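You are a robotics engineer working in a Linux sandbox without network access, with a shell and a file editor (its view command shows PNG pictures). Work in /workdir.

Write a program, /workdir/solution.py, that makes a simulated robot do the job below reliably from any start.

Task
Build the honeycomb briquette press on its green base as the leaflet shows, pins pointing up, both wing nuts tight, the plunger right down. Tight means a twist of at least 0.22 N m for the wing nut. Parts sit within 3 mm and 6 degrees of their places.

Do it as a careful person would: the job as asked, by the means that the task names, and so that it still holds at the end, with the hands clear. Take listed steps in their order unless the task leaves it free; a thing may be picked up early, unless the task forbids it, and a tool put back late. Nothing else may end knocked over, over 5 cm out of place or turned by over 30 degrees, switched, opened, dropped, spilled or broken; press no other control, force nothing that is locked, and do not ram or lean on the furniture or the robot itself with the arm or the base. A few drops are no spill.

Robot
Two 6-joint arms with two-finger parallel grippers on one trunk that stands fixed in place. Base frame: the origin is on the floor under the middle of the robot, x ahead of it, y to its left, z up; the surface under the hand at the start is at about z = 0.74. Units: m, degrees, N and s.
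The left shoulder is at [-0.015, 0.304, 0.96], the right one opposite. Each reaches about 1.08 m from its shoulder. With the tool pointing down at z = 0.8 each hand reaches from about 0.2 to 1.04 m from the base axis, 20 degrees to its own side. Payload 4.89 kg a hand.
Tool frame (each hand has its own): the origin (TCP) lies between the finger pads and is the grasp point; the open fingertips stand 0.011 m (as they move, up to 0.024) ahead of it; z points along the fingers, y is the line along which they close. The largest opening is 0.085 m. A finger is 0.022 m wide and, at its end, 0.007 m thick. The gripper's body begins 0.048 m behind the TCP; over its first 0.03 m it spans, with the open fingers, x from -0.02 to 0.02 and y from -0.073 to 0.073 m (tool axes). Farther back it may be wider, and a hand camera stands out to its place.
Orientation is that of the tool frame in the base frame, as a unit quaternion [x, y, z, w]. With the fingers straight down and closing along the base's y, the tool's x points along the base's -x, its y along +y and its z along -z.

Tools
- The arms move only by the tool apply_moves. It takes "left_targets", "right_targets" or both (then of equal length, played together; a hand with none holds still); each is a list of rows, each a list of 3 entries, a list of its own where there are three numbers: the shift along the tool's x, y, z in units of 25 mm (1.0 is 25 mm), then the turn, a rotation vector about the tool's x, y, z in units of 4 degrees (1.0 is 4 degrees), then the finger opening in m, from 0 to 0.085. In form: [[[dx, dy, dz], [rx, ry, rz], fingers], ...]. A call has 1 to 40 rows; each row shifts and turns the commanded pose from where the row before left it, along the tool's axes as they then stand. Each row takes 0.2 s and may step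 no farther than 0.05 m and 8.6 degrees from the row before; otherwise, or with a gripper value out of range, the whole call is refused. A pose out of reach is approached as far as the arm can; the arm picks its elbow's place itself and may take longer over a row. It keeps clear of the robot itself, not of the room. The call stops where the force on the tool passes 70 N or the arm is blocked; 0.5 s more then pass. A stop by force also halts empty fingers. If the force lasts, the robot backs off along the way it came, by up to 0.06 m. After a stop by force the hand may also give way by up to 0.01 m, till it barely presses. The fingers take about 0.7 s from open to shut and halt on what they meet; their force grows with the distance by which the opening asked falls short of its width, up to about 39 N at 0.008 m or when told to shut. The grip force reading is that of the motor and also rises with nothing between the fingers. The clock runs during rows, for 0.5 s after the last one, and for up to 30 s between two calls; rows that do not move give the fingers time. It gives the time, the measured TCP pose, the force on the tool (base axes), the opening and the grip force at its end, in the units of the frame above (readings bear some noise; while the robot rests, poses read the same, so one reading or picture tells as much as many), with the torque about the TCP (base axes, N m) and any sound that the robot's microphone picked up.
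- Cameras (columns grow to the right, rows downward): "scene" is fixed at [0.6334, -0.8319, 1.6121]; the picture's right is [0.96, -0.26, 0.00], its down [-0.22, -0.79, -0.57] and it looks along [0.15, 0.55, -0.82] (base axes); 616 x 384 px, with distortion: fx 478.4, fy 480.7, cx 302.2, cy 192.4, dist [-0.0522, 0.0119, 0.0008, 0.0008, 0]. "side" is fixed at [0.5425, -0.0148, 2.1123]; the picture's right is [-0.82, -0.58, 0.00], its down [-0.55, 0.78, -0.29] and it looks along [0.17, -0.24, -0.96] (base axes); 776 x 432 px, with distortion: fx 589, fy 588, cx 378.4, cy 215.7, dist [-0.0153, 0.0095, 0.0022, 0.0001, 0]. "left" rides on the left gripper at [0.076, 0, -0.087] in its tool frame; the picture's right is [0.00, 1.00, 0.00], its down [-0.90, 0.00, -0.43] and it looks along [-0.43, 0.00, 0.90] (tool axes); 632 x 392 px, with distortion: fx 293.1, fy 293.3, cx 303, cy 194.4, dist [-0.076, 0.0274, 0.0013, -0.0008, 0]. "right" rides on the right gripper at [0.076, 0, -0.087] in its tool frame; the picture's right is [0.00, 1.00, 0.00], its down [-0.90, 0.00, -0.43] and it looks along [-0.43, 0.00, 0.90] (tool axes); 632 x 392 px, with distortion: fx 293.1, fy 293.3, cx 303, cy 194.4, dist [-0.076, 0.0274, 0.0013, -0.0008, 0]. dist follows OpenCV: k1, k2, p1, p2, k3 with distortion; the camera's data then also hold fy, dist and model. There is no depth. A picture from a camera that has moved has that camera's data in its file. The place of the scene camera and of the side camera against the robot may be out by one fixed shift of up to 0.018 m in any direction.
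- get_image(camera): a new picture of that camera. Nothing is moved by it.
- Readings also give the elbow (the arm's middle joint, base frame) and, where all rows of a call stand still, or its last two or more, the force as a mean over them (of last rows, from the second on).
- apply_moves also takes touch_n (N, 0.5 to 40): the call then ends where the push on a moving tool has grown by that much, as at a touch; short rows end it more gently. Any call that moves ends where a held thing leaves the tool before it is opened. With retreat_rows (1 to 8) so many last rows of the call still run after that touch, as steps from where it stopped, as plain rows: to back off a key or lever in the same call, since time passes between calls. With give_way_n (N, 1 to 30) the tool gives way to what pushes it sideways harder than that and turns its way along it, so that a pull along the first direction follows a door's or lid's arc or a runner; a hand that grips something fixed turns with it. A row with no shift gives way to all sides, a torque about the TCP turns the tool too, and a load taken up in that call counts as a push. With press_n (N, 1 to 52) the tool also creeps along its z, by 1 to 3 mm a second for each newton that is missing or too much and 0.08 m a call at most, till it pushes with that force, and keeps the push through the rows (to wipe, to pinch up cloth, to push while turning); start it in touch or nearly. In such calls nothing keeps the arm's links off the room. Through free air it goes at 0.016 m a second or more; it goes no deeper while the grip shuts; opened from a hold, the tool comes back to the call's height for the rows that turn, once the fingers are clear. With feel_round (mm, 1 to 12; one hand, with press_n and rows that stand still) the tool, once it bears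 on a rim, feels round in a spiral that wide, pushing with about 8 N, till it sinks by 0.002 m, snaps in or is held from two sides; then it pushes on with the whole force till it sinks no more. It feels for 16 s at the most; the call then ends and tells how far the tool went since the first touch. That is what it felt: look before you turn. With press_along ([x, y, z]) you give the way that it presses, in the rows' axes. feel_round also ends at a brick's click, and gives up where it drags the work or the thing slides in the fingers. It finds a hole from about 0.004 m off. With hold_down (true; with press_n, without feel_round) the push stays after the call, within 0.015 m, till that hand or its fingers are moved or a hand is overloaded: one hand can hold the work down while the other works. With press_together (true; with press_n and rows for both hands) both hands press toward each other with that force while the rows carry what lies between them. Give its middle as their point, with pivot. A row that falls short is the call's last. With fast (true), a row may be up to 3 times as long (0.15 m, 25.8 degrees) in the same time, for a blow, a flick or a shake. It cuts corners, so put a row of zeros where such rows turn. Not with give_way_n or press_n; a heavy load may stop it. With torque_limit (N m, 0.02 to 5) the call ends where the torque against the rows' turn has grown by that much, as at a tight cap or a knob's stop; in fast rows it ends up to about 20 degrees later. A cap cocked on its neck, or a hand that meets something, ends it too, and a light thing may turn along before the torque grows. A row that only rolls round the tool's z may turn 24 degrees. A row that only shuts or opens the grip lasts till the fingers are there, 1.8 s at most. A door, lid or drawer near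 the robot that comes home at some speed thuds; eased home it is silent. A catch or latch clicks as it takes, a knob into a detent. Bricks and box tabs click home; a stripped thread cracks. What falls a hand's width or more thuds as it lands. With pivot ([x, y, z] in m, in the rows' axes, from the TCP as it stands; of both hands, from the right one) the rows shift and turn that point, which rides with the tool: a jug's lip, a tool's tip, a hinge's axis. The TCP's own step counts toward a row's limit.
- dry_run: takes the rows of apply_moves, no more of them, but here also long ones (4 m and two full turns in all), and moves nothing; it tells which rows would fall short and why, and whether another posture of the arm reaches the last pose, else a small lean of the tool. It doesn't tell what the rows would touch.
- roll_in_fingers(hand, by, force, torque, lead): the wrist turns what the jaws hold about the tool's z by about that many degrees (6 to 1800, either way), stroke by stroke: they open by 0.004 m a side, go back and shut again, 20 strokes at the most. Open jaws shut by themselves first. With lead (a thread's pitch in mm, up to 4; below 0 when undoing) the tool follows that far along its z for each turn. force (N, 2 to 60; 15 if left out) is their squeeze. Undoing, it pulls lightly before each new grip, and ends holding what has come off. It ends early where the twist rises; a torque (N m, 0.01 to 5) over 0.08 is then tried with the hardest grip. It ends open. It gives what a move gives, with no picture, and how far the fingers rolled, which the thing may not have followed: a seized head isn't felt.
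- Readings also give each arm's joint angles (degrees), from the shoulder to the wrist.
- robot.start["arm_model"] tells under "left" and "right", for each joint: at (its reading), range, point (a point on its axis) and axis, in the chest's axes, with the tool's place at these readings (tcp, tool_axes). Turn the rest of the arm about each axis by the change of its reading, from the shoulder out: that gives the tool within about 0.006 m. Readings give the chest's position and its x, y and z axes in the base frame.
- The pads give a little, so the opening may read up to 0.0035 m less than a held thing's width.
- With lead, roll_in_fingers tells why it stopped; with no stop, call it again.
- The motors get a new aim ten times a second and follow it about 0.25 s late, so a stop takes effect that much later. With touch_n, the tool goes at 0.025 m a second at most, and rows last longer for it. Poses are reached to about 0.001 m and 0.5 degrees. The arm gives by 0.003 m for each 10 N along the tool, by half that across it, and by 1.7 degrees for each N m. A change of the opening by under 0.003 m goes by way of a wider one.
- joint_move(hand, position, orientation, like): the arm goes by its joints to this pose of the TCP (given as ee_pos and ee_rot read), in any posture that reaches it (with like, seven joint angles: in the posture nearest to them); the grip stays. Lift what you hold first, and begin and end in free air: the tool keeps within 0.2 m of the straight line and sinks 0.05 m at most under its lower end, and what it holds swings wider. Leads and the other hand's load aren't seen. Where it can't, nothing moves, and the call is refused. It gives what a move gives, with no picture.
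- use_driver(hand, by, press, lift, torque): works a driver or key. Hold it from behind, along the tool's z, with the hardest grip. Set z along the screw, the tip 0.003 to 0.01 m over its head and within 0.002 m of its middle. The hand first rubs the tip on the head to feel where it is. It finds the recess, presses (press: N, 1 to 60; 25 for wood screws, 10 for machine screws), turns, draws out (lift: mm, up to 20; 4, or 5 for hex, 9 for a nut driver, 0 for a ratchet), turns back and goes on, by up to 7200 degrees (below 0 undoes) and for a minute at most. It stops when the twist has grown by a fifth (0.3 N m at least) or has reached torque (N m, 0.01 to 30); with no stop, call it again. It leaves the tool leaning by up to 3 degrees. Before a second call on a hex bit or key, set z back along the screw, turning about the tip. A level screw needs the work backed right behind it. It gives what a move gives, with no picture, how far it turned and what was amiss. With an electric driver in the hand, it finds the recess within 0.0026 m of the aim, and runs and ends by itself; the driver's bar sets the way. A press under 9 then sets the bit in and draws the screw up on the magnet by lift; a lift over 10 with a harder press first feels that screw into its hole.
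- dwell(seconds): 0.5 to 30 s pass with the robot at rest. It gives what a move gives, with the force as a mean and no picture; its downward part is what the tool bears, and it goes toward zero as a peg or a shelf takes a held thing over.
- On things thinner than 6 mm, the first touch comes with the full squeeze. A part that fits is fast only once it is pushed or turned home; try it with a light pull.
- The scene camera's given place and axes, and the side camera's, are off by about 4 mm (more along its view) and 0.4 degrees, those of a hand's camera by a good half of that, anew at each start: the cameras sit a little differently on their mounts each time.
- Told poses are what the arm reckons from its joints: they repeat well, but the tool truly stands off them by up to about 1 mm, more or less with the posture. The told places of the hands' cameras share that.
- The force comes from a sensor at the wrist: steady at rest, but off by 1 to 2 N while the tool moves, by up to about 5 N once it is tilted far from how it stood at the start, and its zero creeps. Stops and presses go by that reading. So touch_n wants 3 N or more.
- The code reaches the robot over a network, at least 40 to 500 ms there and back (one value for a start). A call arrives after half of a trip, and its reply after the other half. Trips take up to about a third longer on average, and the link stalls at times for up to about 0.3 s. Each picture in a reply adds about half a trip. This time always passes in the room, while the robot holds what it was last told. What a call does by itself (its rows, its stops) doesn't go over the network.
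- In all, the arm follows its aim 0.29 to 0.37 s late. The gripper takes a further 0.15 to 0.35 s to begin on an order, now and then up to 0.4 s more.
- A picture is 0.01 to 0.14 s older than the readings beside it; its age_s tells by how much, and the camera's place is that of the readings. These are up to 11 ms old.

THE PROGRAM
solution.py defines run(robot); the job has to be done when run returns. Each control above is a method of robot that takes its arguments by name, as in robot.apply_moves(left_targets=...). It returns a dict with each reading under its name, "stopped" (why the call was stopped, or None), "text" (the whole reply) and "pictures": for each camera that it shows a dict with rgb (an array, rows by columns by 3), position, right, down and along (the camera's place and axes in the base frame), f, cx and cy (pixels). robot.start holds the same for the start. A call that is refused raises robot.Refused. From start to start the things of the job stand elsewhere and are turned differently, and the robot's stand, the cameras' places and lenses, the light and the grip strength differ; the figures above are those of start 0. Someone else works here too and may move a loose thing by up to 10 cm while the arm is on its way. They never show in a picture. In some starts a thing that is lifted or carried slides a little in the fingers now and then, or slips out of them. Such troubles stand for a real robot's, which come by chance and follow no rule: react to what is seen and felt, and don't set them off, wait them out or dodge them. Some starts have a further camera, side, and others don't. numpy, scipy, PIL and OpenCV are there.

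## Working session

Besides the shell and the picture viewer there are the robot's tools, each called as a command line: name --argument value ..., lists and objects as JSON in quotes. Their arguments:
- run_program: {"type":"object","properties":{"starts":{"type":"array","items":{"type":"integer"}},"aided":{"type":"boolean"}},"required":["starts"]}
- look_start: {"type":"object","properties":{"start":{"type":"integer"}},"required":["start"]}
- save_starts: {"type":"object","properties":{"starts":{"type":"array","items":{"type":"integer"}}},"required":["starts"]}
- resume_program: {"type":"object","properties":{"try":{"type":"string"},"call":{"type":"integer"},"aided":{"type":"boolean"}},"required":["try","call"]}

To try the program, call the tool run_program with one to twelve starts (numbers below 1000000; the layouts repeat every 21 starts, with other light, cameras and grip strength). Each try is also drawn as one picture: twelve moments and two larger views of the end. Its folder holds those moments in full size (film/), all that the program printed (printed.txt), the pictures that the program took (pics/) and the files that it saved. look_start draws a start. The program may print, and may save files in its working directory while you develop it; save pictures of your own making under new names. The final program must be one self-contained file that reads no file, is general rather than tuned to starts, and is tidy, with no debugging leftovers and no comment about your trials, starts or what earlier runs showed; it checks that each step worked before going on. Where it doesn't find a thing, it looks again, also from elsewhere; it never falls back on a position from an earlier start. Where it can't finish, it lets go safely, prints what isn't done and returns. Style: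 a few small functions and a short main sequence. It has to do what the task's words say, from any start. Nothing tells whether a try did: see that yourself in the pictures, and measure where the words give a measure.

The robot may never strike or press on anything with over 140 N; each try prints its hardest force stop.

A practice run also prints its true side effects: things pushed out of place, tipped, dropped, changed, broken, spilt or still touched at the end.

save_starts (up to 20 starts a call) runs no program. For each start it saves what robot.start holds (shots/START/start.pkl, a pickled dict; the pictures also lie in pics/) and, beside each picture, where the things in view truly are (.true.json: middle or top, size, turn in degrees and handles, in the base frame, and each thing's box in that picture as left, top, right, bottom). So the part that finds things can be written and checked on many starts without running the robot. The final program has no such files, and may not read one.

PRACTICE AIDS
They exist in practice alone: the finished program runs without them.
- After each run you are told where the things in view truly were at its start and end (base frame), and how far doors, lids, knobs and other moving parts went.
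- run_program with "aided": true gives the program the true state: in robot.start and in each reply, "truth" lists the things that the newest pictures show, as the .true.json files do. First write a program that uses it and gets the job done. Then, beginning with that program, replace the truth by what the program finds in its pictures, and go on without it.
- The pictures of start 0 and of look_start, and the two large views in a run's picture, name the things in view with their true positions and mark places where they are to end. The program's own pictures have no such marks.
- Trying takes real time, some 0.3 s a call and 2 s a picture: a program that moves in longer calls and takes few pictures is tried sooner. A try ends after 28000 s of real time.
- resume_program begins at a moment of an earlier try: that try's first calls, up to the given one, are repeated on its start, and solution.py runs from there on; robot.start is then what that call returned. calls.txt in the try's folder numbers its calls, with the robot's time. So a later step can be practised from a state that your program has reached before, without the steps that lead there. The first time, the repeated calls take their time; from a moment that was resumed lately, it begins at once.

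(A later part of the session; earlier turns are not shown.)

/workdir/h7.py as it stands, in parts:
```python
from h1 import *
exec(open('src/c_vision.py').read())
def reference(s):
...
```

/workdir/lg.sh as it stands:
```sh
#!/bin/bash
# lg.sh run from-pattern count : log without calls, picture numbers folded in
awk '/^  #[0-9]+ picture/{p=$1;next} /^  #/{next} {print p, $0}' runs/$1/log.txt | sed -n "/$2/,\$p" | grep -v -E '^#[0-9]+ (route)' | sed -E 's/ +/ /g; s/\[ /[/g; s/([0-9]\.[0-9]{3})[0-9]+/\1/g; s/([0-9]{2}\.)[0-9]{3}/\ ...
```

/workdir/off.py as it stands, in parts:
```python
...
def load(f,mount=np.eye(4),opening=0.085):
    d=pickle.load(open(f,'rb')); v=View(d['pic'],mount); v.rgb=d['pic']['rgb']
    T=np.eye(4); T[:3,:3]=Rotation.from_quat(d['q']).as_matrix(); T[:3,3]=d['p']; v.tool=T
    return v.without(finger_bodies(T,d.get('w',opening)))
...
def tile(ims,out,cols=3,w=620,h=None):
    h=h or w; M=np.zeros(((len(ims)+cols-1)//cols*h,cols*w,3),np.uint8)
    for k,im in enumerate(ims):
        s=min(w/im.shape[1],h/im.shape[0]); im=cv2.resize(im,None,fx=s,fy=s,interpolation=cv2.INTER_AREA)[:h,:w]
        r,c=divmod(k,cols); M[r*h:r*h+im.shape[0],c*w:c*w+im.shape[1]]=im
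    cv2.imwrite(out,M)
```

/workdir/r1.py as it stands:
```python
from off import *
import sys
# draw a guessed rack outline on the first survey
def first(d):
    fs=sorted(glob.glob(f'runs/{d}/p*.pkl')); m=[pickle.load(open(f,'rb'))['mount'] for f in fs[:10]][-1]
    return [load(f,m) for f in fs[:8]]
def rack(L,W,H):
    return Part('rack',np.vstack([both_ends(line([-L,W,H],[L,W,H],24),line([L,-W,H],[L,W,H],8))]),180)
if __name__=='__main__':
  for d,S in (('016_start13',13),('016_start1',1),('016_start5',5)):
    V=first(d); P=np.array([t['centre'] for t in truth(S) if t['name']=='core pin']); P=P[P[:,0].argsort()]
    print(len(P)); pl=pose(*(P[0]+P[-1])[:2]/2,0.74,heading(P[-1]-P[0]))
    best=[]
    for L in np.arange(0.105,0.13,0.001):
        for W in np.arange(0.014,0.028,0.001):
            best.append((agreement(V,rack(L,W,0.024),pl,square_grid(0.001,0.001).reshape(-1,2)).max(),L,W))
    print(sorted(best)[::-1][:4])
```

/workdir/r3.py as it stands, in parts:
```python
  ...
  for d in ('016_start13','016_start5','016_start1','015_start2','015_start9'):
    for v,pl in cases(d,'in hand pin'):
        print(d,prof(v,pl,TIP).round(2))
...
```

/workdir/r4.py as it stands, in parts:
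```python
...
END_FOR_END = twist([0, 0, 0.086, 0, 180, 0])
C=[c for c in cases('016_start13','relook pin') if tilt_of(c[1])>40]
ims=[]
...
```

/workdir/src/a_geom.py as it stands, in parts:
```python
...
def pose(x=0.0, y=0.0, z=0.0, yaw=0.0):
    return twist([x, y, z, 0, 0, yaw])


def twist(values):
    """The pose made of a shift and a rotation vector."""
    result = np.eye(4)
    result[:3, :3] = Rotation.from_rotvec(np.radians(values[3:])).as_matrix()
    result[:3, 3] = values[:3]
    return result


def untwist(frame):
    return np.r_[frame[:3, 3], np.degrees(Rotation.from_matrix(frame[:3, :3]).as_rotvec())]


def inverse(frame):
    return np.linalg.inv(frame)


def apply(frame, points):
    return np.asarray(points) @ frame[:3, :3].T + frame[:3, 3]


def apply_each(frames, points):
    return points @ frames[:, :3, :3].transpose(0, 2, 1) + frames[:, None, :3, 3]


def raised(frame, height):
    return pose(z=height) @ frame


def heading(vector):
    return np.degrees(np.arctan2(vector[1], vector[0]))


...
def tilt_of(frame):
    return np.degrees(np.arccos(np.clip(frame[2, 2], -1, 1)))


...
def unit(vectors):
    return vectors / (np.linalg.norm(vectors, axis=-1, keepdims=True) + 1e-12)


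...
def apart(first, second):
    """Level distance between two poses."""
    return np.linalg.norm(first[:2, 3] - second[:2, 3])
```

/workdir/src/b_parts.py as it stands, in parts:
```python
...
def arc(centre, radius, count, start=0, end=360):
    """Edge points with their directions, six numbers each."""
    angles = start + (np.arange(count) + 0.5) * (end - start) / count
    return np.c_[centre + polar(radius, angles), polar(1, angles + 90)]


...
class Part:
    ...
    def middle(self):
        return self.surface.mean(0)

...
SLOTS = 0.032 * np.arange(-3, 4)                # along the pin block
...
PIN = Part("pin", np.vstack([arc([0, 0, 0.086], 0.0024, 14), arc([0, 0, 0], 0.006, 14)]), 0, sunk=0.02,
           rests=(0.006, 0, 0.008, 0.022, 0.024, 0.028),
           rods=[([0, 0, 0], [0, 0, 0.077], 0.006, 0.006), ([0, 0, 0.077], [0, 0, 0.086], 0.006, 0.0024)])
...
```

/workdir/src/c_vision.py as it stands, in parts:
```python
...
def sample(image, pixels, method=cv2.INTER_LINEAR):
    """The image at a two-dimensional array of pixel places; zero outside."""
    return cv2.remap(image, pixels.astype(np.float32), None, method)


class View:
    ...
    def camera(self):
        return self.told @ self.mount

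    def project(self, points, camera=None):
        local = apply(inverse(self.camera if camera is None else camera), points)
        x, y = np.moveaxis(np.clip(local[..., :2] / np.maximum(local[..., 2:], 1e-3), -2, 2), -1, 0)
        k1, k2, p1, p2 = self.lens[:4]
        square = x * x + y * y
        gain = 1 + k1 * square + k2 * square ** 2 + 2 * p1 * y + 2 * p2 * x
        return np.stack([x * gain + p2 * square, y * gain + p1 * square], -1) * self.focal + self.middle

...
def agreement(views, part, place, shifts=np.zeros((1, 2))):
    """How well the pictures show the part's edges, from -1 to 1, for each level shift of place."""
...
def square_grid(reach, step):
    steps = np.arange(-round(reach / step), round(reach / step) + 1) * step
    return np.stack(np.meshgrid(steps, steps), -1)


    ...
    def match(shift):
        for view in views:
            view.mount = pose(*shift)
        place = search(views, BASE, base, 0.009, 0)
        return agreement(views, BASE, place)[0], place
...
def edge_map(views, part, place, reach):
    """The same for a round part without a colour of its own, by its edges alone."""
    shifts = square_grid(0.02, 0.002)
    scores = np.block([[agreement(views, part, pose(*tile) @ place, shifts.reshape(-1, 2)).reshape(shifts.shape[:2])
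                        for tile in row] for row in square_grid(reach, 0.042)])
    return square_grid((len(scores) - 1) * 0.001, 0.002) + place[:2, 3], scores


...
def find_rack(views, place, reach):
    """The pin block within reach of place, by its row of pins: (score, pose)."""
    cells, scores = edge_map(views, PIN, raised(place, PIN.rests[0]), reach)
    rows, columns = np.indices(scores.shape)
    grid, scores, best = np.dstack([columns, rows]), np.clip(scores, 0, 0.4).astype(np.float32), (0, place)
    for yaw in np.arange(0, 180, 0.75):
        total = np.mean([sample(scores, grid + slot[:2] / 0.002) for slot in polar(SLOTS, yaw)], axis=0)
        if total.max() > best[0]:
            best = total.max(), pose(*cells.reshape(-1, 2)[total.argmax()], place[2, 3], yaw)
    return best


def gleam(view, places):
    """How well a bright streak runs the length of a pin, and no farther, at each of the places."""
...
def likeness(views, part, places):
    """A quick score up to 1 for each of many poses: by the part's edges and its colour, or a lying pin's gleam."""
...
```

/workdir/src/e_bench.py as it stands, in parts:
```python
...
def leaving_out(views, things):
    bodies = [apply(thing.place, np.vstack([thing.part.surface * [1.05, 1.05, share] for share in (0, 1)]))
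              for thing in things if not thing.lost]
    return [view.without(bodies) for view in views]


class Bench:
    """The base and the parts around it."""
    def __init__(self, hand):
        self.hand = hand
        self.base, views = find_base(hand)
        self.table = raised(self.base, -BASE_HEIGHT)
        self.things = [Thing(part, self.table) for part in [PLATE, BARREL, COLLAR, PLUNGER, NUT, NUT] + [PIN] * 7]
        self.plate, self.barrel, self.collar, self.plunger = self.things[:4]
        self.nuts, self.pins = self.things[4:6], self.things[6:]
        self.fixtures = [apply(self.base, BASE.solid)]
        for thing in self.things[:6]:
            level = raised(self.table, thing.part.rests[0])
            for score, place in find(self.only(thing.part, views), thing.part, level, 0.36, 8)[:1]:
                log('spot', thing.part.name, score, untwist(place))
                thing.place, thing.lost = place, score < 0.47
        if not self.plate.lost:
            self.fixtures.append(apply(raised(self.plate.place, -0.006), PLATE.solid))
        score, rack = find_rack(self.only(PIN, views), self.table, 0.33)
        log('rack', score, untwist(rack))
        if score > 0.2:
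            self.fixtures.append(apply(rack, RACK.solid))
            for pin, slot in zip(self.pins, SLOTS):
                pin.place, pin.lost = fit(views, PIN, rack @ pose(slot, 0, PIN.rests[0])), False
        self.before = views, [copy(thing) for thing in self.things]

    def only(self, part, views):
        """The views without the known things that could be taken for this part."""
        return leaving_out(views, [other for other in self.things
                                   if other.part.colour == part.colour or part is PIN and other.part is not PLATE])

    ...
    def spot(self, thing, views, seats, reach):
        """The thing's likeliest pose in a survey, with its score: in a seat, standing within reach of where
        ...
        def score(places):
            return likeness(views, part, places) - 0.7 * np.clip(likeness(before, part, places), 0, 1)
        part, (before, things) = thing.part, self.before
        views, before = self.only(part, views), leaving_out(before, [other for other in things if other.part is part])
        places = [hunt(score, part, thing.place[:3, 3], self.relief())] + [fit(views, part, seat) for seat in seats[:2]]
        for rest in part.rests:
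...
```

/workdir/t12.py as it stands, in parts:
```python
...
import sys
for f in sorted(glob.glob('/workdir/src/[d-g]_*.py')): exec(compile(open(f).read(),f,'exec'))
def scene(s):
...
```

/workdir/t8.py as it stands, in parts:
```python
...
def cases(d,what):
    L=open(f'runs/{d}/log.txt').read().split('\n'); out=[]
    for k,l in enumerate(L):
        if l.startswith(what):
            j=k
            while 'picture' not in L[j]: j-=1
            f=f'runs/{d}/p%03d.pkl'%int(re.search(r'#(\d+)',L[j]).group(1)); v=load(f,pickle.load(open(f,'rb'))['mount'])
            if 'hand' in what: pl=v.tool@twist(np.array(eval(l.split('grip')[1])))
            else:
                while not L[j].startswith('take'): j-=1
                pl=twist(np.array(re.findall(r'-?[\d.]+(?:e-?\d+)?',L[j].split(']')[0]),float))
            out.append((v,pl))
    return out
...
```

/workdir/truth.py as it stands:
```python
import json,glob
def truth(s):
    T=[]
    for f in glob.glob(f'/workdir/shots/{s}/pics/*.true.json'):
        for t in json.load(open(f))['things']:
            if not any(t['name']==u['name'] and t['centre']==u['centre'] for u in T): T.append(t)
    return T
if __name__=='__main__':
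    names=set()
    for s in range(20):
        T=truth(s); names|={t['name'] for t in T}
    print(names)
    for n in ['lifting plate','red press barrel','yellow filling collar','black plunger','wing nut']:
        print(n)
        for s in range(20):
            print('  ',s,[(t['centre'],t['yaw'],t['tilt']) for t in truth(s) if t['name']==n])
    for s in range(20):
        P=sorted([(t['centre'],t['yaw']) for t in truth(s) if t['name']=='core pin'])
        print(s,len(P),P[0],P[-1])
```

View /workdir/v/a.png

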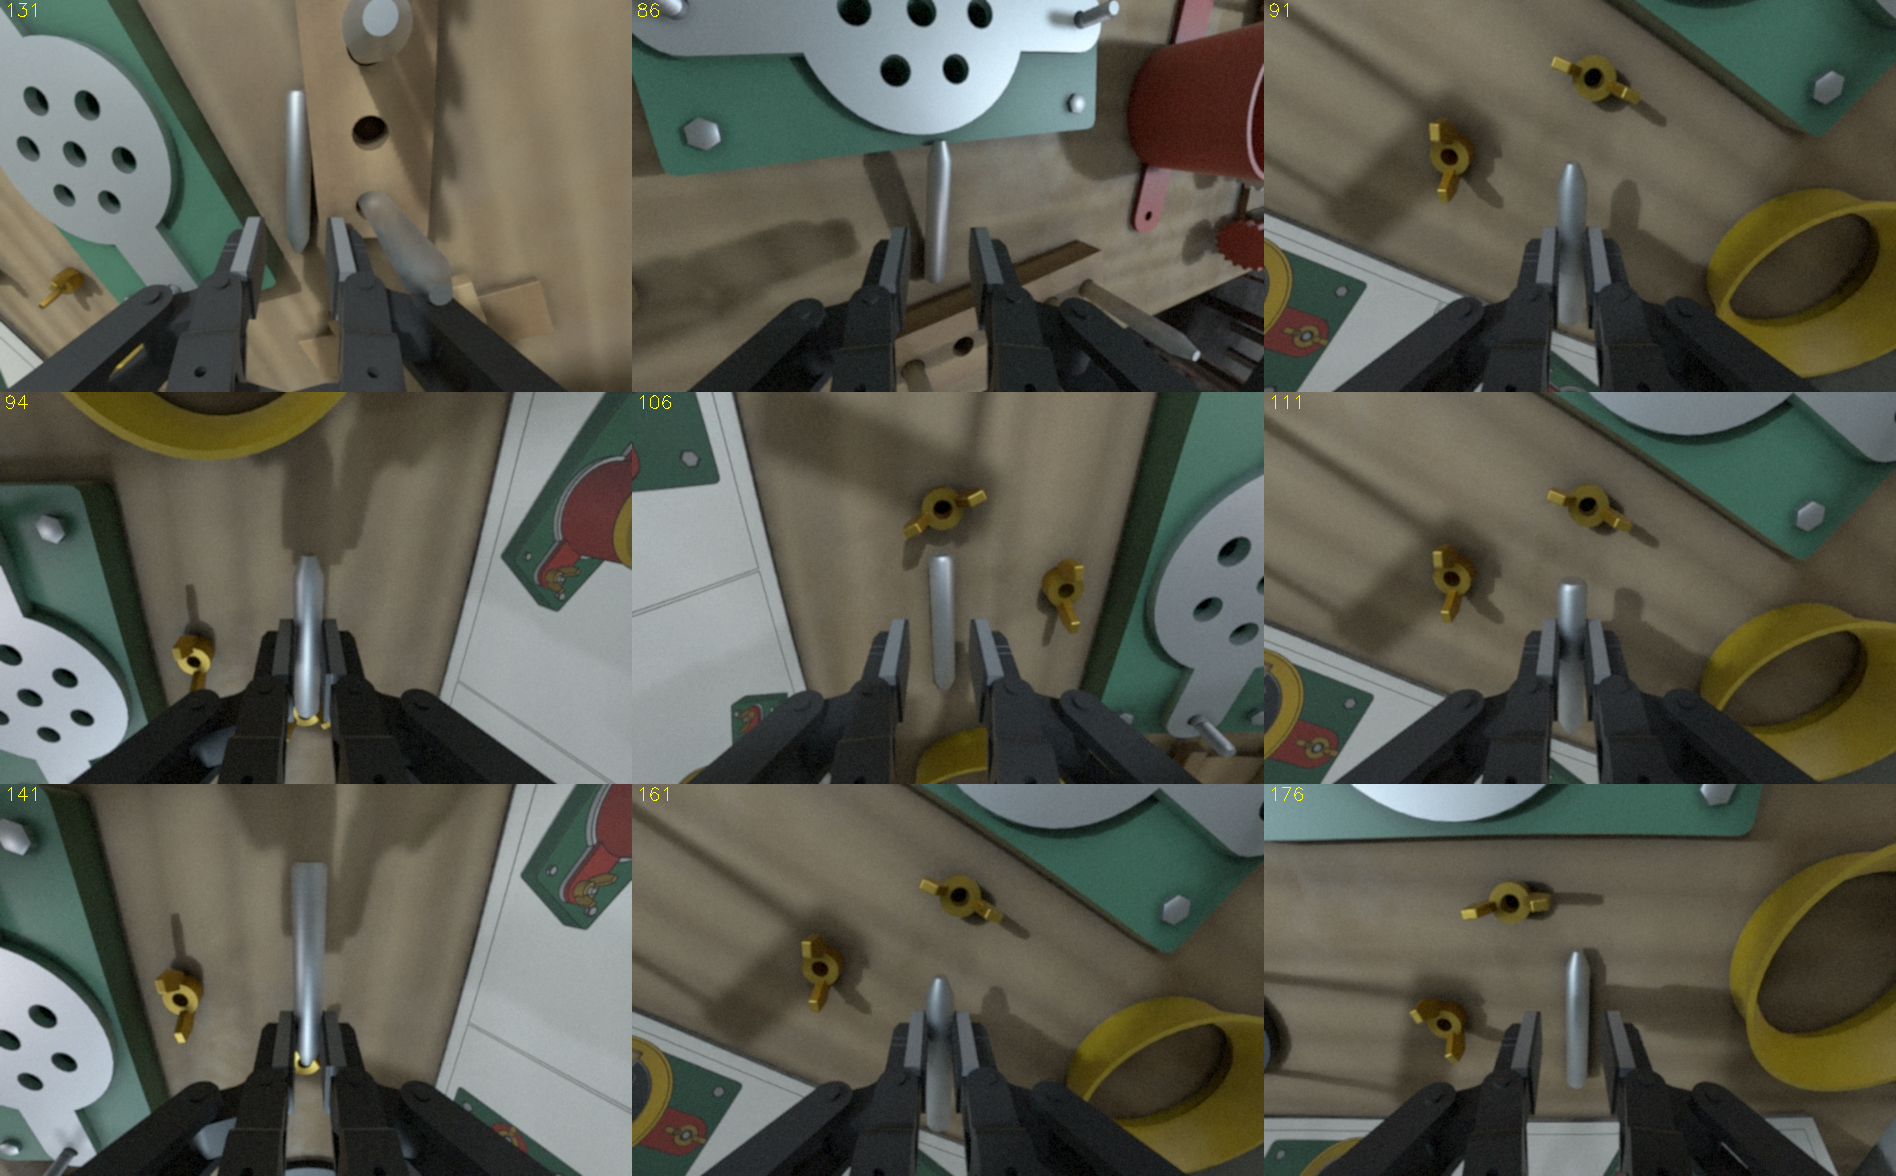

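```bash
cd /workdir && grep -E '^(rack|review|base)' runs/017_start*/log.txt | cut -c1-170; ./lg.sh 017_start13 'rack' 22 | tail -15
```

```text
runs/017_start13/log.txt:base [ 0.8135 -0.3749  0.7623  0.      0.     44.7367] [ 0.0045  0.002   0.0027 -0.2583 -0.1777  0.0212] [0.8214]
runs/017_start13/log.txt:rack 0.3152245 [ 0.6695 -0.2869  0.7403  0.      0.     24.75  ]
runs/017_start13/log.txt:review [ 0.75  0.79  0.85  0.71  0.39  0.38 -0.04  0.64  0.55  0.43  0.42  0.43  0.4 ]
runs/017_start2/log.txt:base [ 0.8131 -0.3751  0.7613  0.      0.     44.7407] [ 0.0021  0.0008 -0.0014 -0.1828 -0.0996  0.2758] [0.8291]
runs/017_start2/log.txt:rack 0.33849734 [ 0.7051 -0.2771  0.7393  0.      0.     78.    ]
runs/017_start2/log.txt:review [0.74 0.84 0.86 0.76 0.45 0.43 0.57 0.63 0.61 0.58 0.55 0.49 0.41]
runs/017_start3/log.txt:base [ 0.8138 -0.3747  0.7618  0.      0.     44.8596] [-0.002  -0.0022  0.0023 -0.1463  0.0675  0.1282] [0.8209]
runs/017_start3/log.txt:rack 0.37080303 [ 0.6818 -0.2567  0.7398  0.      0.     51.    ]
runs/017_start3/log.txt:review [0.85 0.8  0.86 0.73 0.39 0.4  0.63 0.64 0.61 0.59 0.48 0.46 0.39]
#51 spot lifting plate [0.78 0.78 0.63 0.56] 0.75 [0.813 -0.375 0.766 -5.020 -1.827 -134.] tilt 4 -> [0.813 -0.375 0.762 -0. -0. -134.]
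#67 review [0.75 0.79 0.85 0.71 0.39 0.38 -0.04 0.64 0.55 0.43 0.42 0.43 0.4 ]
#83 spot pin [0.26 0.26 0.26 0.24] 0.44 [0.504 -0.474 0.769 -50. -101. 47.] tilt 108 -> [0.504 -0.474 0.769 -50. -101. 47.]
#99 spot pin [0.24 0.24 0.24 0.23] 0.48 [0.498 -0.025 0.747 -65. 86. 127.] tilt 80 -> [0.498 -0.025 0.747 -65. 86. 127.]
#99 take pin [0.756 -0.247 0.746 0. 0. 25.] margin 0.014 lean 0 way [0. 0. 0.061 0. 0. 0. ]
#104 relook pin [0.492] [-0.6 0.7 0.0 | 0.0 0.0 0.8]
#104 easiest pin [0.840 -0.382 0.748 0. 0. -15.] margin 0.015 roll -8
#104 DROPPED pin 0.518 [0.839 -0.381 0.784 0.181 -0.032 -15.]
#104 TROUBLE pin dropped on purpose
#104 LOST pin [0.839 -0.381 0.784 0.181 -0.032 -15.]
#126 spot pin [0.19 0.19 0.18 0.17] 0.75 [0.834 -0.255 0.746 50. -73. -25.] tilt 89 -> [0.834 -0.255 0.746 50. -73. -25.]
#126 take pin [0.834 -0.255 0.746 6.710 -89. 22.] margin -0.001 lean 10 way [-0.005 0. 0.028 0. 90. 0. ]
#131 relook pin [0.453] [0.0 0.0 -0.0 | 0.0 0.0 0.0]
#131 TROUBLE pin the fingers met something
#150 spot pin [0.2 0.19 0.19 0.18] 0.75 [0.834 -0.256 0.747 71. -61. -49.] tilt 91 -> [0.834 -0.256 0.747 71. -61. -49.]
```

```bash
cd /workdir && cat > r5.py <<'E'
from off import *
from r1 import first
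for f in sorted(glob.glob('/workdir/src/[d-g]_*.py')): exec(compile(open(f).read(),f,'exec'))
V=first('017_start13'); T=truth(13); P=np.array([t['centre'] for t in T if t['name']=='core pin']); P=P[P[:,0].argsort()]
pl=pose(*(P[0]+P[-1])[:2]/2,0.7403,heading(P[-1]-P[0])); table=pose(0.8135,-0.3749,0.7403,44.7)
cells,sc=edge_map(V,PIN,raised(table,0.006),0.33)
for k in range(-4,5):
    p=(pl@pose(0.032*k,0,0.006)); d=np.linalg.norm(cells-p[:2,3],axis=2)
    print(k,p[:2,3],sc.flat[d.argmin()].round(2),sc[d<0.003].max().round(2),agreement(V,PIN,p).round(2),agreement(V,PIN,p,square_grid(0.002,0.001).reshape(-1,2)).max().round(2))
print(find_rack(V,table,0.33)[0],untwist(find_rack(V,table,0.33)[1]))
cv2.imwrite('v/a.png',cv2.resize((np.clip(sc[120:300,20:200],0,0.5)*500).astype(np.uint8),None,fx=4,fy=4,interpolation=cv2.INTER_NEAREST))
E
python3 r5.py
```

```text
-4 [ 0.5828 -0.3288] 0.03 0.03 [0.05] 0.07
-3 [ 0.6118 -0.3151] 0.61 0.61 [0.63] 0.63
-2 [ 0.6407 -0.3014] 0.46 0.46 [0.5] 0.5
-1 [ 0.6696 -0.2877] 0.4 0.4 [0.43] 0.43
0 [ 0.6985 -0.274 ] 0.24 0.33 [0.41] 0.41
1 [ 0.7274 -0.2603] 0.41 0.41 [0.42] 0.42
2 [ 0.7563 -0.2466] 0.31 0.37 [0.42] 0.42
3 [ 0.7852 -0.2329] 0.27 0.27 [0.38] 0.38
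4 [ 0.8142 -0.2192] -0.02 0.02 [-0.02] 0.03
0.30286905 [ 0.6975 -0.2729  0.7403  0.      0.     25.5   ]
```

```bash
cd /workdir && cat > r6.py <<'E'
from off import *
from r1 import first
import re,sys
for f in sorted(glob.glob('/workdir/src/[d-g]_*.py')): exec(compile(open(f).read(),f,'exec'))
log=lambda *a: print(*a)
def nums(l): return np.array(re.findall(r'-?\d+\.\d*(?:e-?\d+)?',l),float)
def start_bench(d):
    global find_base
    base=twist(nums(open(f'runs/{d}/log.txt').read().split('\nbase ')[1].split(']')[0]))
    V=first(d); find_base=lambda h:(base,V)
    return Bench(None),V
if __name__=='__main__':
    b,V=start_bench('017_start13')
    for t in b.pins: t.lost=True
    W=b.only(PIN,V); pl=pose(0.6985,-0.274,0.7403,25.3)
    cells,sc=edge_map(W,PIN,raised(b.table,0.006),0.33)
    for k in range(-4,5):
        p=(pl@pose(0.032*k,0,0.006)); d=np.linalg.norm(cells-p[:2,3],axis=2)
        print(k,p[:2,3],sc.flat[d.argmin()].round(2),sc[d<0.003].max().round(2),agreement(W,PIN,p,square_grid(0.002,0.001).reshape(-1,2)).max().round(2))
E
python3 r6.py
```

```text
spot lifting plate 0.7638584485454588 [  0.8678  -0.1667   0.7543   0.       0.     -42.9844]
spot barrel 0.6862560795168229 [  0.5874  -0.4592   0.7403   0.       0.     -52.0846]
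spot collar 0.8645362962289 [ 1.0086 -0.3039  0.7403  0.      0.      0.2433]
spot plunger 0.6874771324246768 [ 0.7757 -0.6262  0.7403  0.      0.     82.8199]
spot wing nut 0.6518440697316602 [  0.9396  -0.4091   0.7403   0.       0.     -23.4648]
spot wing nut 0.6478312115347878 [ 0.9689 -0.4886  0.7403  0.      0.     89.4526]
rack 0.30284378 [ 0.6975 -0.2729  0.7403  0.      0.     25.5   ]
-4 [ 0.5828 -0.3287] 0.03 0.03 0.07
-3 [ 0.6117 -0.315 ] 0.61 0.61 0.64
-2 [ 0.6406 -0.3014] 0.46 0.46 0.51
-1 [ 0.6696 -0.2877] 0.4 0.4 0.44
0 [ 0.6985 -0.274 ] 0.24 0.33 0.4
1 [ 0.7274 -0.2603] 0.41 0.41 0.42
2 [ 0.7564 -0.2466] 0.31 0.37 0.42
3 [ 0.7853 -0.233 ] 0.27 0.27 0.38
4 [ 0.8142 -0.2193] -0.02 0.02 0.03
```

```bash
cd /workdir && python3 - <<'E'
def sub(f,a,b):
    s=open(f).read(); assert s.count(a)==1,(f,a,s.count(a)); open(f,'w').write(s.replace(a,b))
sub('src/c_vision.py','''    cells, scores = edge_map(views, PIN, raised(place, PIN.rests[0]), reach)
    rows, columns''','''    def row_score(rack):
        return np.mean([agreement(views, PIN, rack @ pose(slot, 0, PIN.rests[0]), shifts).max() for slot in SLOTS])
    cells, scores = edge_map(views, PIN, raised(place, PIN.rests[0]), reach)
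    rows, columns''')
sub('src/c_vision.py','''place[2, 3], yaw)
    return best
''','''place[2, 3], yaw)
    shifts = square_grid(0.002, 0.001).reshape(-1, 2)
    rack = max((best[1] @ pose(slot) for slot in SLOTS[1:-1]), key=row_score)
    return row_score(rack), rack
''')
sub('src/e_bench.py','''        if score > 0.2:
            self.fixtures''','''        if score > 0.25:
            self.fixtures''')
sub('src/e_bench.py','''            return likeness(views, part, places) - 0.7 * np.clip(likeness(before, part, places), 0, 1)
        part, (before, things) = thing.part, self.before
        views, before = self.only(part, views), leaving_out(before, [other for other in things if other.part is part])
''','''            away = np.linalg.norm(apply_each(places, part.middle[None])[:, 0] - self.table[:3, 3], axis=1)
            return (likeness(views, part, places) - np.clip(likeness(before, part, places), 0, 1)
                    - 10 * np.maximum(away - (0.36 if part.colour else 0.28), 0))
        part, (before, things) = thing.part, self.before
        before = leaving_out(self.only(part, before), [other for other in things if other.part is part])
        views = self.only(part, views)
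''')
E
cat > r7.py <<'E'
# offline spot on runs with one lost pin
from r6 import *
import r6
def surv(d,last):
    fs=[f for f in sorted(glob.glob(f'runs/{d}/p*.pkl')) if int(f[-7:-4])<=last][-8:]
    return [load(f,pickle.load(open(f,'rb'))['mount']) for f in fs]
def case(d,rev,cur,lostxy,near,placed=()):
    r6.log=lambda *a: None
    b,V=start_bench(d); b.plate.place=b.base.copy()
    b.before=surv(d,rev),[copy(t) for t in b.things]
    for a,c in placed: min(b.pins,key=lambda p:apart(p.place,pose(*a))).place=pose(*c,b.base[2,3]-0.014)
    th=min(b.pins,key=lambda p:apart(p.place,pose(*lostxy))); th.lost=True; th.place=pose(*near,0.783)
    r6.log=lambda *a: print(*a)
    for c in cur:
        t=time.time(); b.spot(th,surv(d,c),[],0.13); print('%.0fs'%(time.time()-t))
if __name__=='__main__':
    k=sys.argv[1]
    if k=='a':
        case('017_start2',67,(94,110),(0.69,-0.34),(0.839,-0.382))
        case('017_start3',54,(81,),(0.681,-0.257),(0.788,-0.339))
    else:
        case('017_start13',67,(126,),(0.756,-0.247),(0.839,-0.381))
        case('016_start1',int(sys.argv[2]),(int(sys.argv[3]),),(0.701,-0.246),(0.7645,-0.302),[((0.751,-0.206),(0.8755,-0.3467)),((0.726,-0.226),(0.8558,-0.3665)),((0.776,-0.186),(0.8683,-0.3196))])
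E
for d in 017_start2 017_start3 016_start1; do ./lg.sh $d review 100 40 | grep -E 'review|spot' | head -4; done
```

```text
#67 review [0.74 0.84 0.86 0.76 0.45 0.4
#94 spot pin [0.38 0.34 0.34 0.34] 0.48 
#110 spot pin [0.3 0.3 0.29 0.29] 0.51 [
#133 spot pin [0.24 0.23 0.2 0.19] 0.47 
#54 review [0.85 0.8 0.86 0.73 0.39 0.4 
#81 spot pin [0.23 0.23 0.22 0.18] 0.69 
#131 spot pin [0.18 0.17 0.16 0.14] 0.67
#197 spot pin [0.18 0.17 0.17 0.15] 0.7 
#101 review [np.float64(0.73), np.float6
#145 spot pin [0.53 0.36 0.34 0.26] 0.46
#206 spot pin [0.44 0.31 0.27 0.26] 0.46
```

```bash
cd /workdir && export OMP_NUM_THREADS=1; (python3 r7.py a > o1.txt 2>&1 &) ; python3 r7.py b 101 206 > o2.txt 2>&1; sleep 25; cut -c1-220 o1.txt o2.txt
```

```text
spot pin [0.31 0.28 0.28 0.27] 0.35 [   0.7825   -0.3642    0.747    -0.3533    3.9785 -104.4067] tilt 3 -> [   0.7825   -0.3642    0.747    -0.3533    3.9785 -104.4067]
23s
spot pin [0.29 0.28 0.28 0.28] 0.39 [   0.7267   -0.5516    0.8255  -56.3181 -161.7986    4.5967] tilt 171 -> [   0.7267   -0.5516    0.8255  -56.3181 -161.7986    4.5967]
22s
spot pin [0.24 0.23 0.22 0.21] 0.69 [   0.7743   -0.3408    0.7677  -10.9366 -108.1712  -56.1042] tilt 102 -> [   0.7743   -0.3408    0.7677  -10.9366 -108.1712  -56.1042]
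21s
spot pin [0.16 0.14 0.13 0.13] 0.75 [  0.7523  -0.2808   0.7458 118.6009  39.9995 126.0073] tilt 90 -> [  0.7523  -0.2808   0.7458 118.6009  39.9995 126.0073]
23s
spot pin [0.48 0.33 0.31 0.13] 0.47 [   0.7957   -0.2076    0.7444   98.2748   68.9303 -119.1372] tilt 90 -> [ 0.7373 -0.2783  0.7395  0.      0.     -0.2531]
21s
```

```bash
cd /workdir && cat > r8.py <<'E'
from r7 import *
def change(v,b,z=0.76):
    # warp the earlier picture through the level plane
    h,w=v.free.shape; out=[]
    px=np.stack(np.meshgrid(np.arange(w),np.arange(h)),-1).astype(np.float32)
    c=v.camera[:3,3]+v.camera[:3,2]*0.22; sh=b.project(c[None])[0]-v.project(c[None])[0]
    L=lambda u: np.log(cv2.GaussianBlur(u.rgb.astype(np.float32),(0,0),0.9)+8)
    a=L(v); r=sample(L(b),px+sh)
    lo,hi=cv2.erode(r,np.ones((3,3))),cv2.dilate(r,np.ones((3,3)))
    d=np.maximum(np.maximum(lo-a,a-hi),0).max(2); print(sh.round(1),np.median((a-r),axis=(0,1)).round(3),np.percentile(d,[50,90,95]).round(3))
    return d
if __name__=='__main__':
  ims=[]
  for d,r,c in (('017_start2',67,94),('017_start3',54,81),('016_start1',101,206)):
    B,V=surv(d,r),surv(d,c)
    for k in (0,3,4):
        ims.append(cv2.cvtColor((np.clip(change(V[k],B[k])/0.2,0,1)*255).astype(np.uint8),cv2.COLOR_GRAY2BGR))
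  tile(ims,'v/a.png',3,632,392)
E
python3 r8.py
```

```text
[-0.1 -0. ] [-0.053 -0.053 -0.053] [0.036 0.071 0.088]
[ 1.1 -0.6] [0.06  0.061 0.062] [0.047 0.107 0.15 ]
[-0.5  1.4] [0.085 0.086 0.087] [0.072 0.121 0.152]
[-0.  -0.3] [-0.011 -0.011 -0.011] [0.008 0.067 0.126]
[0.4 1.9] [0.043 0.043 0.044] [0.035 0.092 0.141]
[-0.6  0.6] [-0.04 -0.04 -0.04] [0.033 0.091 0.14 ]
[-1.4  0.1] [-0.036 -0.035 -0.036] [0.027 0.067 0.095]
[-1.  -0.5] [0.098 0.099 0.1  ] [0.085 0.133 0.166]
[ 0.1 -2. ] [-0.039 -0.038 -0.039] [0.032 0.09  0.172]
```

View /workdir/v/a.png

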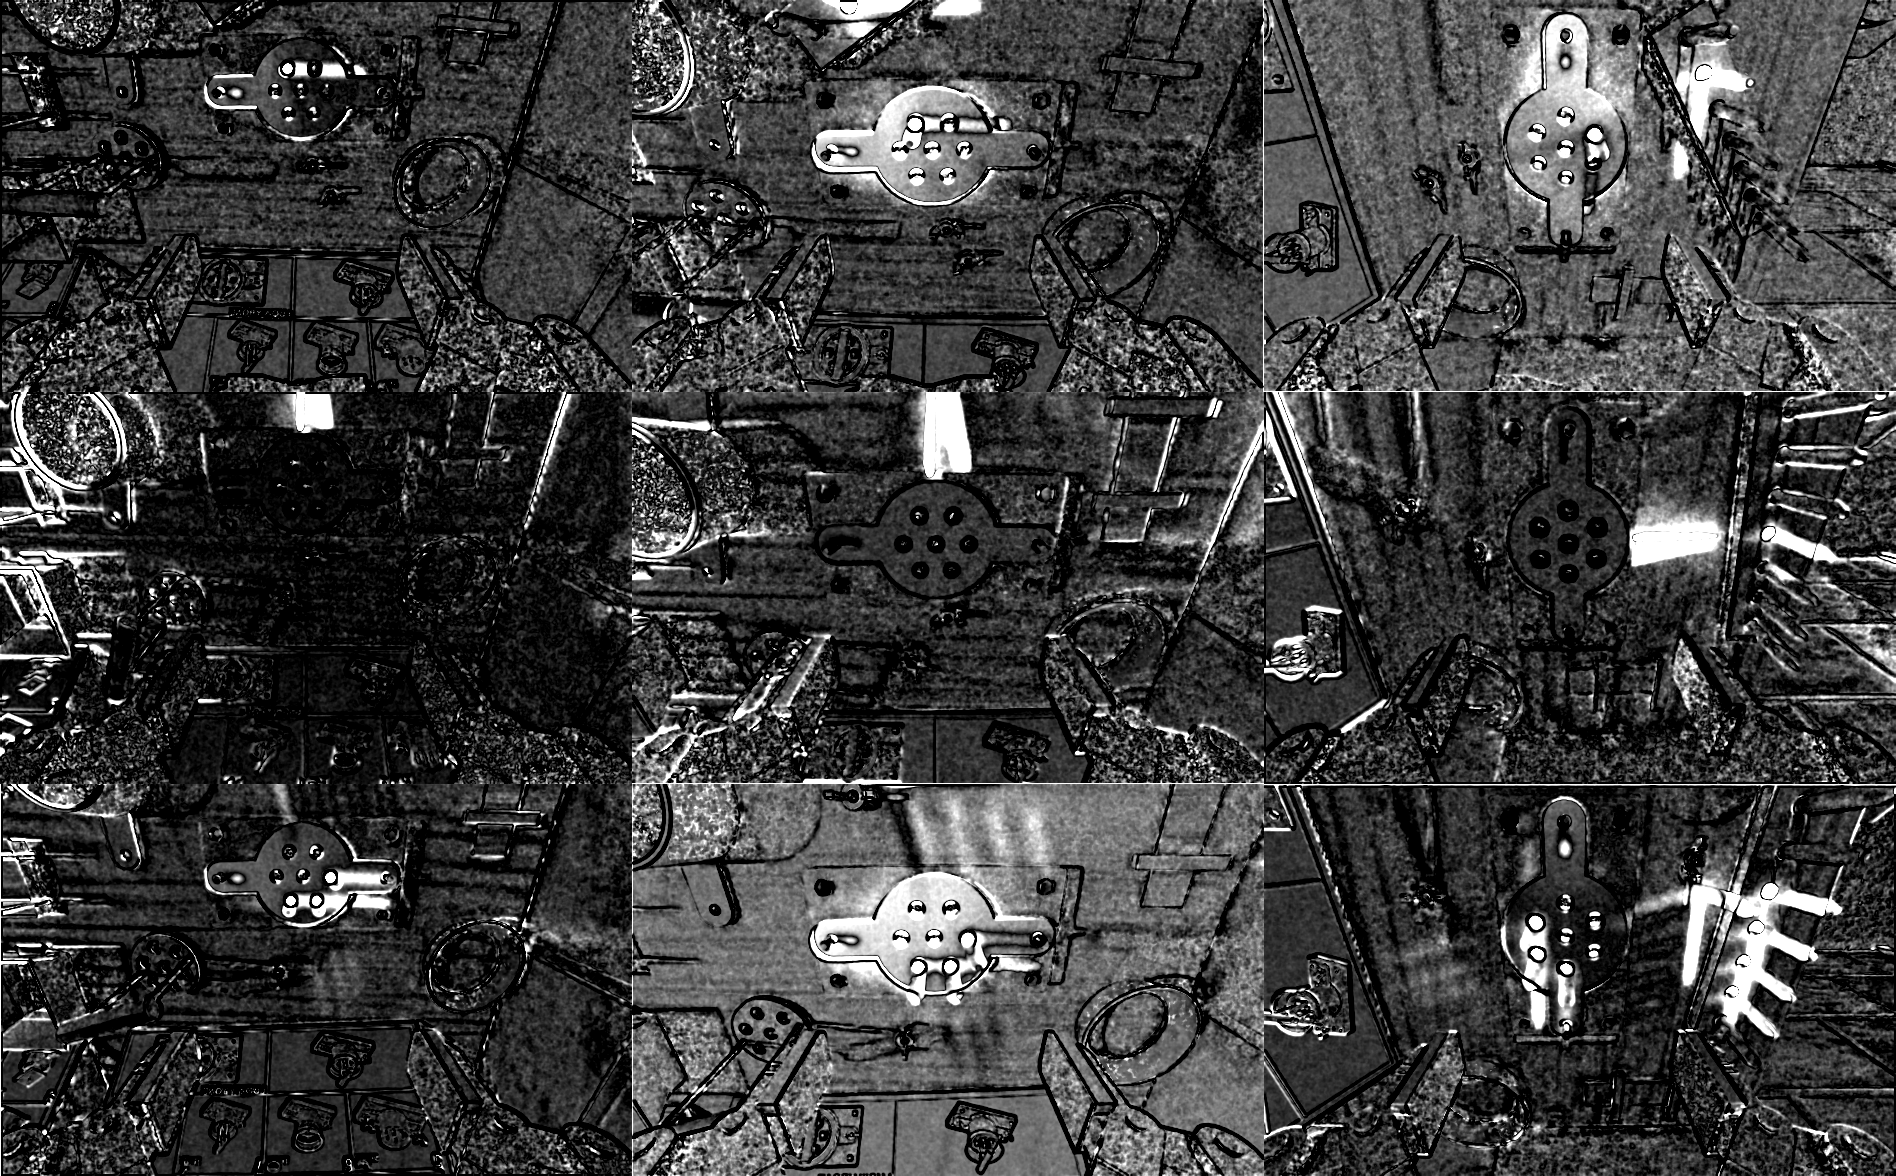

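```bash
cd /workdir && cat > r9.py <<'E'
from off import *
import re,sys
END_FOR_END = twist([0, 0, 0.086, 0, 180, 0])
def nums(l): return np.array(re.findall(r'-?\d+\.\d*(?:e-?\d+)?',l),float)
def cases(d):
    L=open(f'runs/{d}/log.txt').read().split('\n'); out=[]
    for k,l in enumerate(L):
        if l.startswith('take pin'): pl=twist(nums(l.split(']')[0]))
        m=re.match(r'  #(\d+) picture',l)
        if m: n=int(m.group(1))
        if l.startswith(('relook pin','in hand pin')):
            f=f'runs/{d}/p%03d.pkl'%n; v=load(f,pickle.load(open(f,'rb'))['mount'])
            p=pl if l.startswith('relook') else v.tool@twist(np.array(eval(l.split('grip')[1])))
            if tilt_of(pl)>40: out.append((n,v,p))
    return out
def strip(v,pl):
    eye=unit(v.camera[:3,3]-apply(pl,PIN.middle)); side=unit(np.cross(pl[:3,2],eye))
    s=np.arange(-0.016,0.102,0.0004); t=np.arange(-0.012,0.0121,0.0004)
    P=pl[:3,3]+s[:,None,None]*pl[:3,2]+t[None,:,None]*side
    im=sample(v.rgb.astype(np.float32),v.project(P))*(0.5+0.5*sample(v.free,v.project(P))[...,None])
    return (255*(im[::-1,:,::-1]/255)**0.7).astype(np.uint8)
if __name__=='__main__':
    ims=[]
    for d in ('016_start13','017_start3','017_start13'):
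        for n,v,pl in cases(d)[:(22 if d=='017_start3' else 5)]:
            im=cv2.resize(strip(v,pl),None,fx=1.6,fy=1.6,interpolation=cv2.INTER_CUBIC); cv2.putText(im,str(n),(2,240),0,0.5,(0,255,255),1); ims.append(im)
    tile(ims,'v/a.png',16,100,476)
E
python3 r9.py
```

```text
(no output)
```

View /workdir/v/a.png

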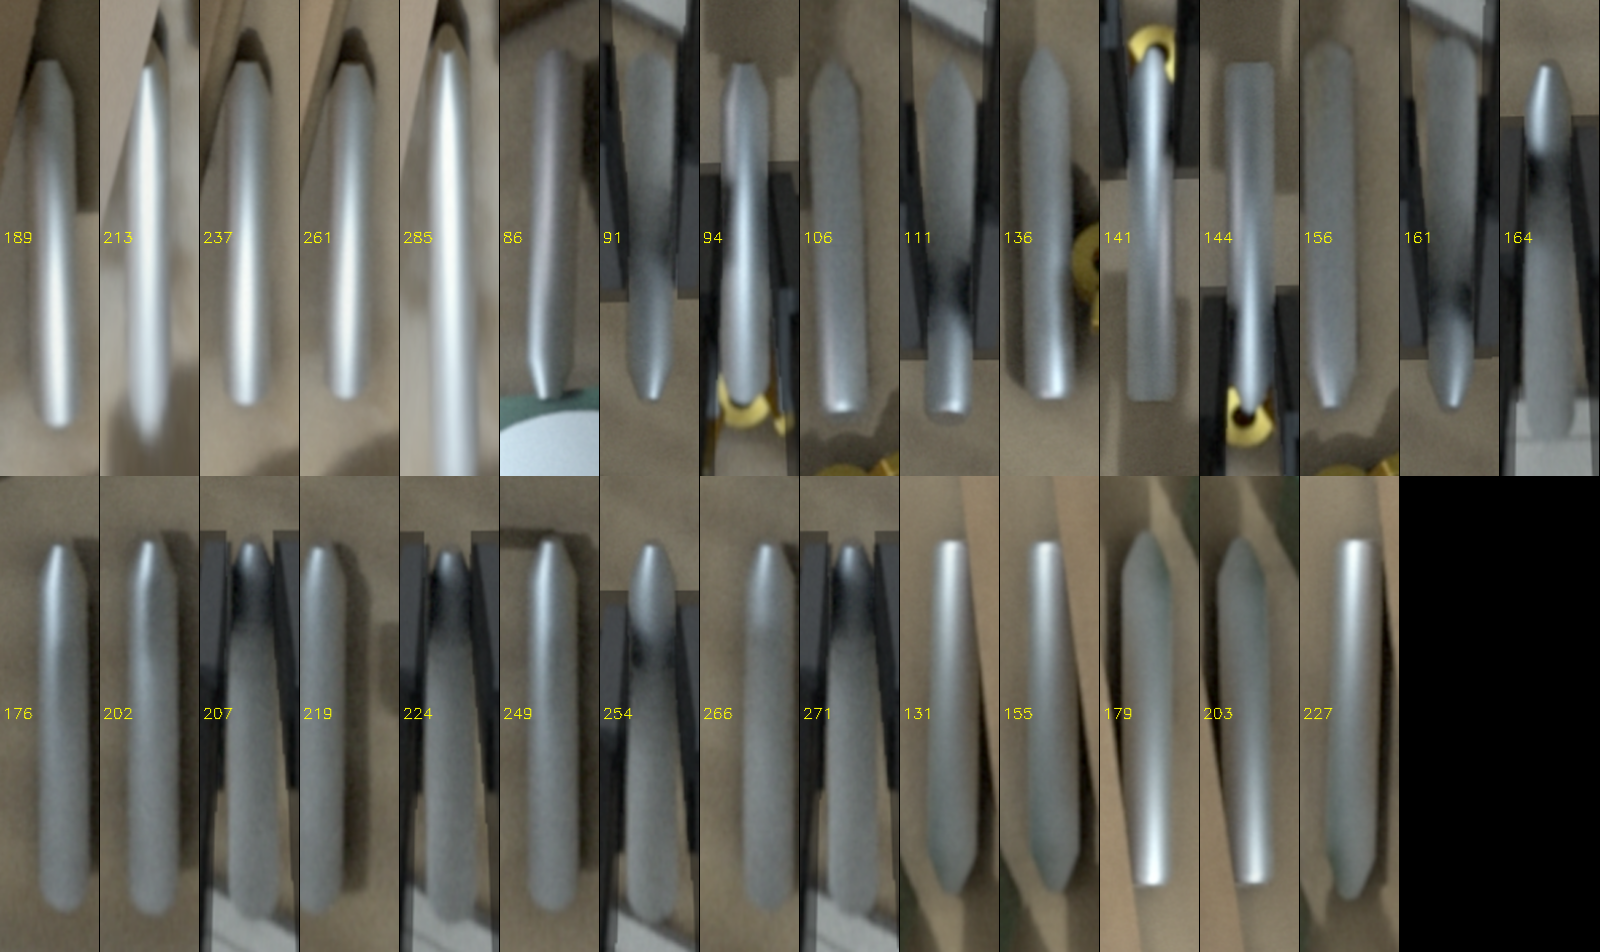

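```bash
cd /workdir && cat > r10.py <<'E'
from r9 import *
from r7 import surv
TL=float(sys.argv[1]) if len(sys.argv)>1 else 0.012
BODY=np.vstack([arc([0,0,z],r,16)[:,:3] for z,r in ((0,0.006),(0.086-TL,0.006),(0.086,0.0024))])
def match(views,place):
    side=unit(np.cross(place[:3,2],[0,0,1]))
    cells=place[:3,3]+np.arange(-0.018,0.1041,0.0005)[:,None,None]*place[:3,2]+np.arange(-0.018,0.0181,0.0005)[:,None]*side
    total=0;n=0
    for v in views:
        px=v.project(cells); free=sample(v.free,px); grey=-sample(v.tint,px).sum(2)
        if free.mean()<0.5: continue
        grey=(grey-np.median(grey[free>0.5]))*free
        shape=np.zeros_like(v.free); cv2.fillConvexPoly(shape,cv2.convexHull((v.project(apply(place,BODY))*16).round().astype(np.int32)),1,shift=4)
        total=total+cv2.matchTemplate(grey,sample(cv2.GaussianBlur(shape,(0,0),1),px)[16:-16,16:-16],cv2.TM_CCOEFF_NORMED); n+=1
    if not n: return -1,place
    i,j=np.unravel_index(total.argmax(),total.shape)
    return total.max()/n,pose(*((i-16)*place[:3,2]+(j-16)*side)*0.0005)@place
def both(views,pl):
    m=pose(*apply(pl,[0,0,0.043]))
    return [max((match(views,m@pose(yaw=t)@inverse(m)@pl@e) for t in range(-6,7,2)),key=lambda r:r[0]) for e in (np.eye(4),END_FOR_END)]
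B={('017_start3',n) for n in (86,91,144,156,161)}|{('017_start13',n) for n in (131,155,227)}
if __name__=='__main__':
    for d in ('016_start13','017_start3','017_start13'):
        out=[]
        for n,v,pl in cases(d)[:(22 if d=='017_start3' else 5)]:
            a,b=both([v],pl)[::-1 if (d,n) in B else 1]; out.append('%d:%.2f%+.3f'%(n,a[0],a[0]-b[0]))
        print(d,' '.join(out))
    for d in ('016_start13','017_start3','017_start13'):
        out=[]; L=open(f'runs/{d}/log.txt').read().split('\n'); C=cases(d)
        for k,l in enumerate(L):
            m=re.match(r'  #(\d+) picture',l)
            if m: n=int(m.group(1))
            if l.startswith('spot pin') and L[k+1].startswith('take pin'):
                nn,v,pl=[c for c in C if c[0]>n][0]
                if nn>(300 if d!='017_start13' else 230): continue
                a,b=both(surv(d,n),pl)[::-1 if (d,nn) in B else 1]; out.append('%d:%.2f%+.3f'%(n,a[0],a[0]-b[0]))
        print('survey',d,' '.join(out))
E
python3 r10.py 0.012; python3 r10.py 0.009 | head -3
```

```text
016_start13 189:0.76+0.053 213:0.74+0.048 237:0.82+0.014 261:0.80+0.008 285:0.85+0.043
017_start3 86:0.39-0.102 91:0.89+0.035 94:0.75-0.013 106:0.94+0.070 111:0.83+0.016 136:0.79+0.022 141:0.84+0.020 144:0.80-0.003 156:0.91-0.006 161:0.83+0.067 164:0.67+0.108 176:0.93+0.012 202:0.95+0.019 207:0.58+0.055 219:0.94+0.012 224:-1.00+0.000 249:0.92+0.015 254:0.82+0.085 266:0.95+0.012 271:0.50+0.038
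017_start13 131:0.88+0.001 155:0.88+0.010 179:0.89+0.017 203:0.89+0.010 227:0.89+0.011
survey 016_start13 83:0.49+0.079 184:0.92+0.029 208:0.92+0.022 232:0.91+0.024 256:0.91+0.024 280:0.92+0.030
survey 017_start3 81:0.48-0.112 131:0.83+0.014 197:0.96+0.011 244:0.95+0.006
survey 017_start13 99:0.44+0.011 126:0.87-0.012 150:0.87-0.010 174:0.87-0.011 198:0.88-0.012 222:0.86-0.019
016_start13 189:0.75+0.039 213:0.73+0.057 237:0.82+0.008 261:0.80+0.005 285:0.84+0.020
017_start3 86:0.40-0.091 91:0.88+0.021 94:0.74-0.024 106:0.94+0.060 111:0.83+0.018 136:0.79+0.020 141:0.84+0.024 144:0.80+0.003 156:0.90-0.005 161:0.82+0.058 164:0.66+0.093 176:0.92+0.006 202:0.95+0.014 207:0.58+0.057 219:0.93+0.006 224:-1.00+0.000 249:0.92+0.009 254:0.81+0.076 266:0.94+0.004 271:0.51+0.044
017_start13 131:0.88+0.008 155:0.88+0.015 179:0.89+0.018 203:0.89+0.013 227:0.89+0.013
```

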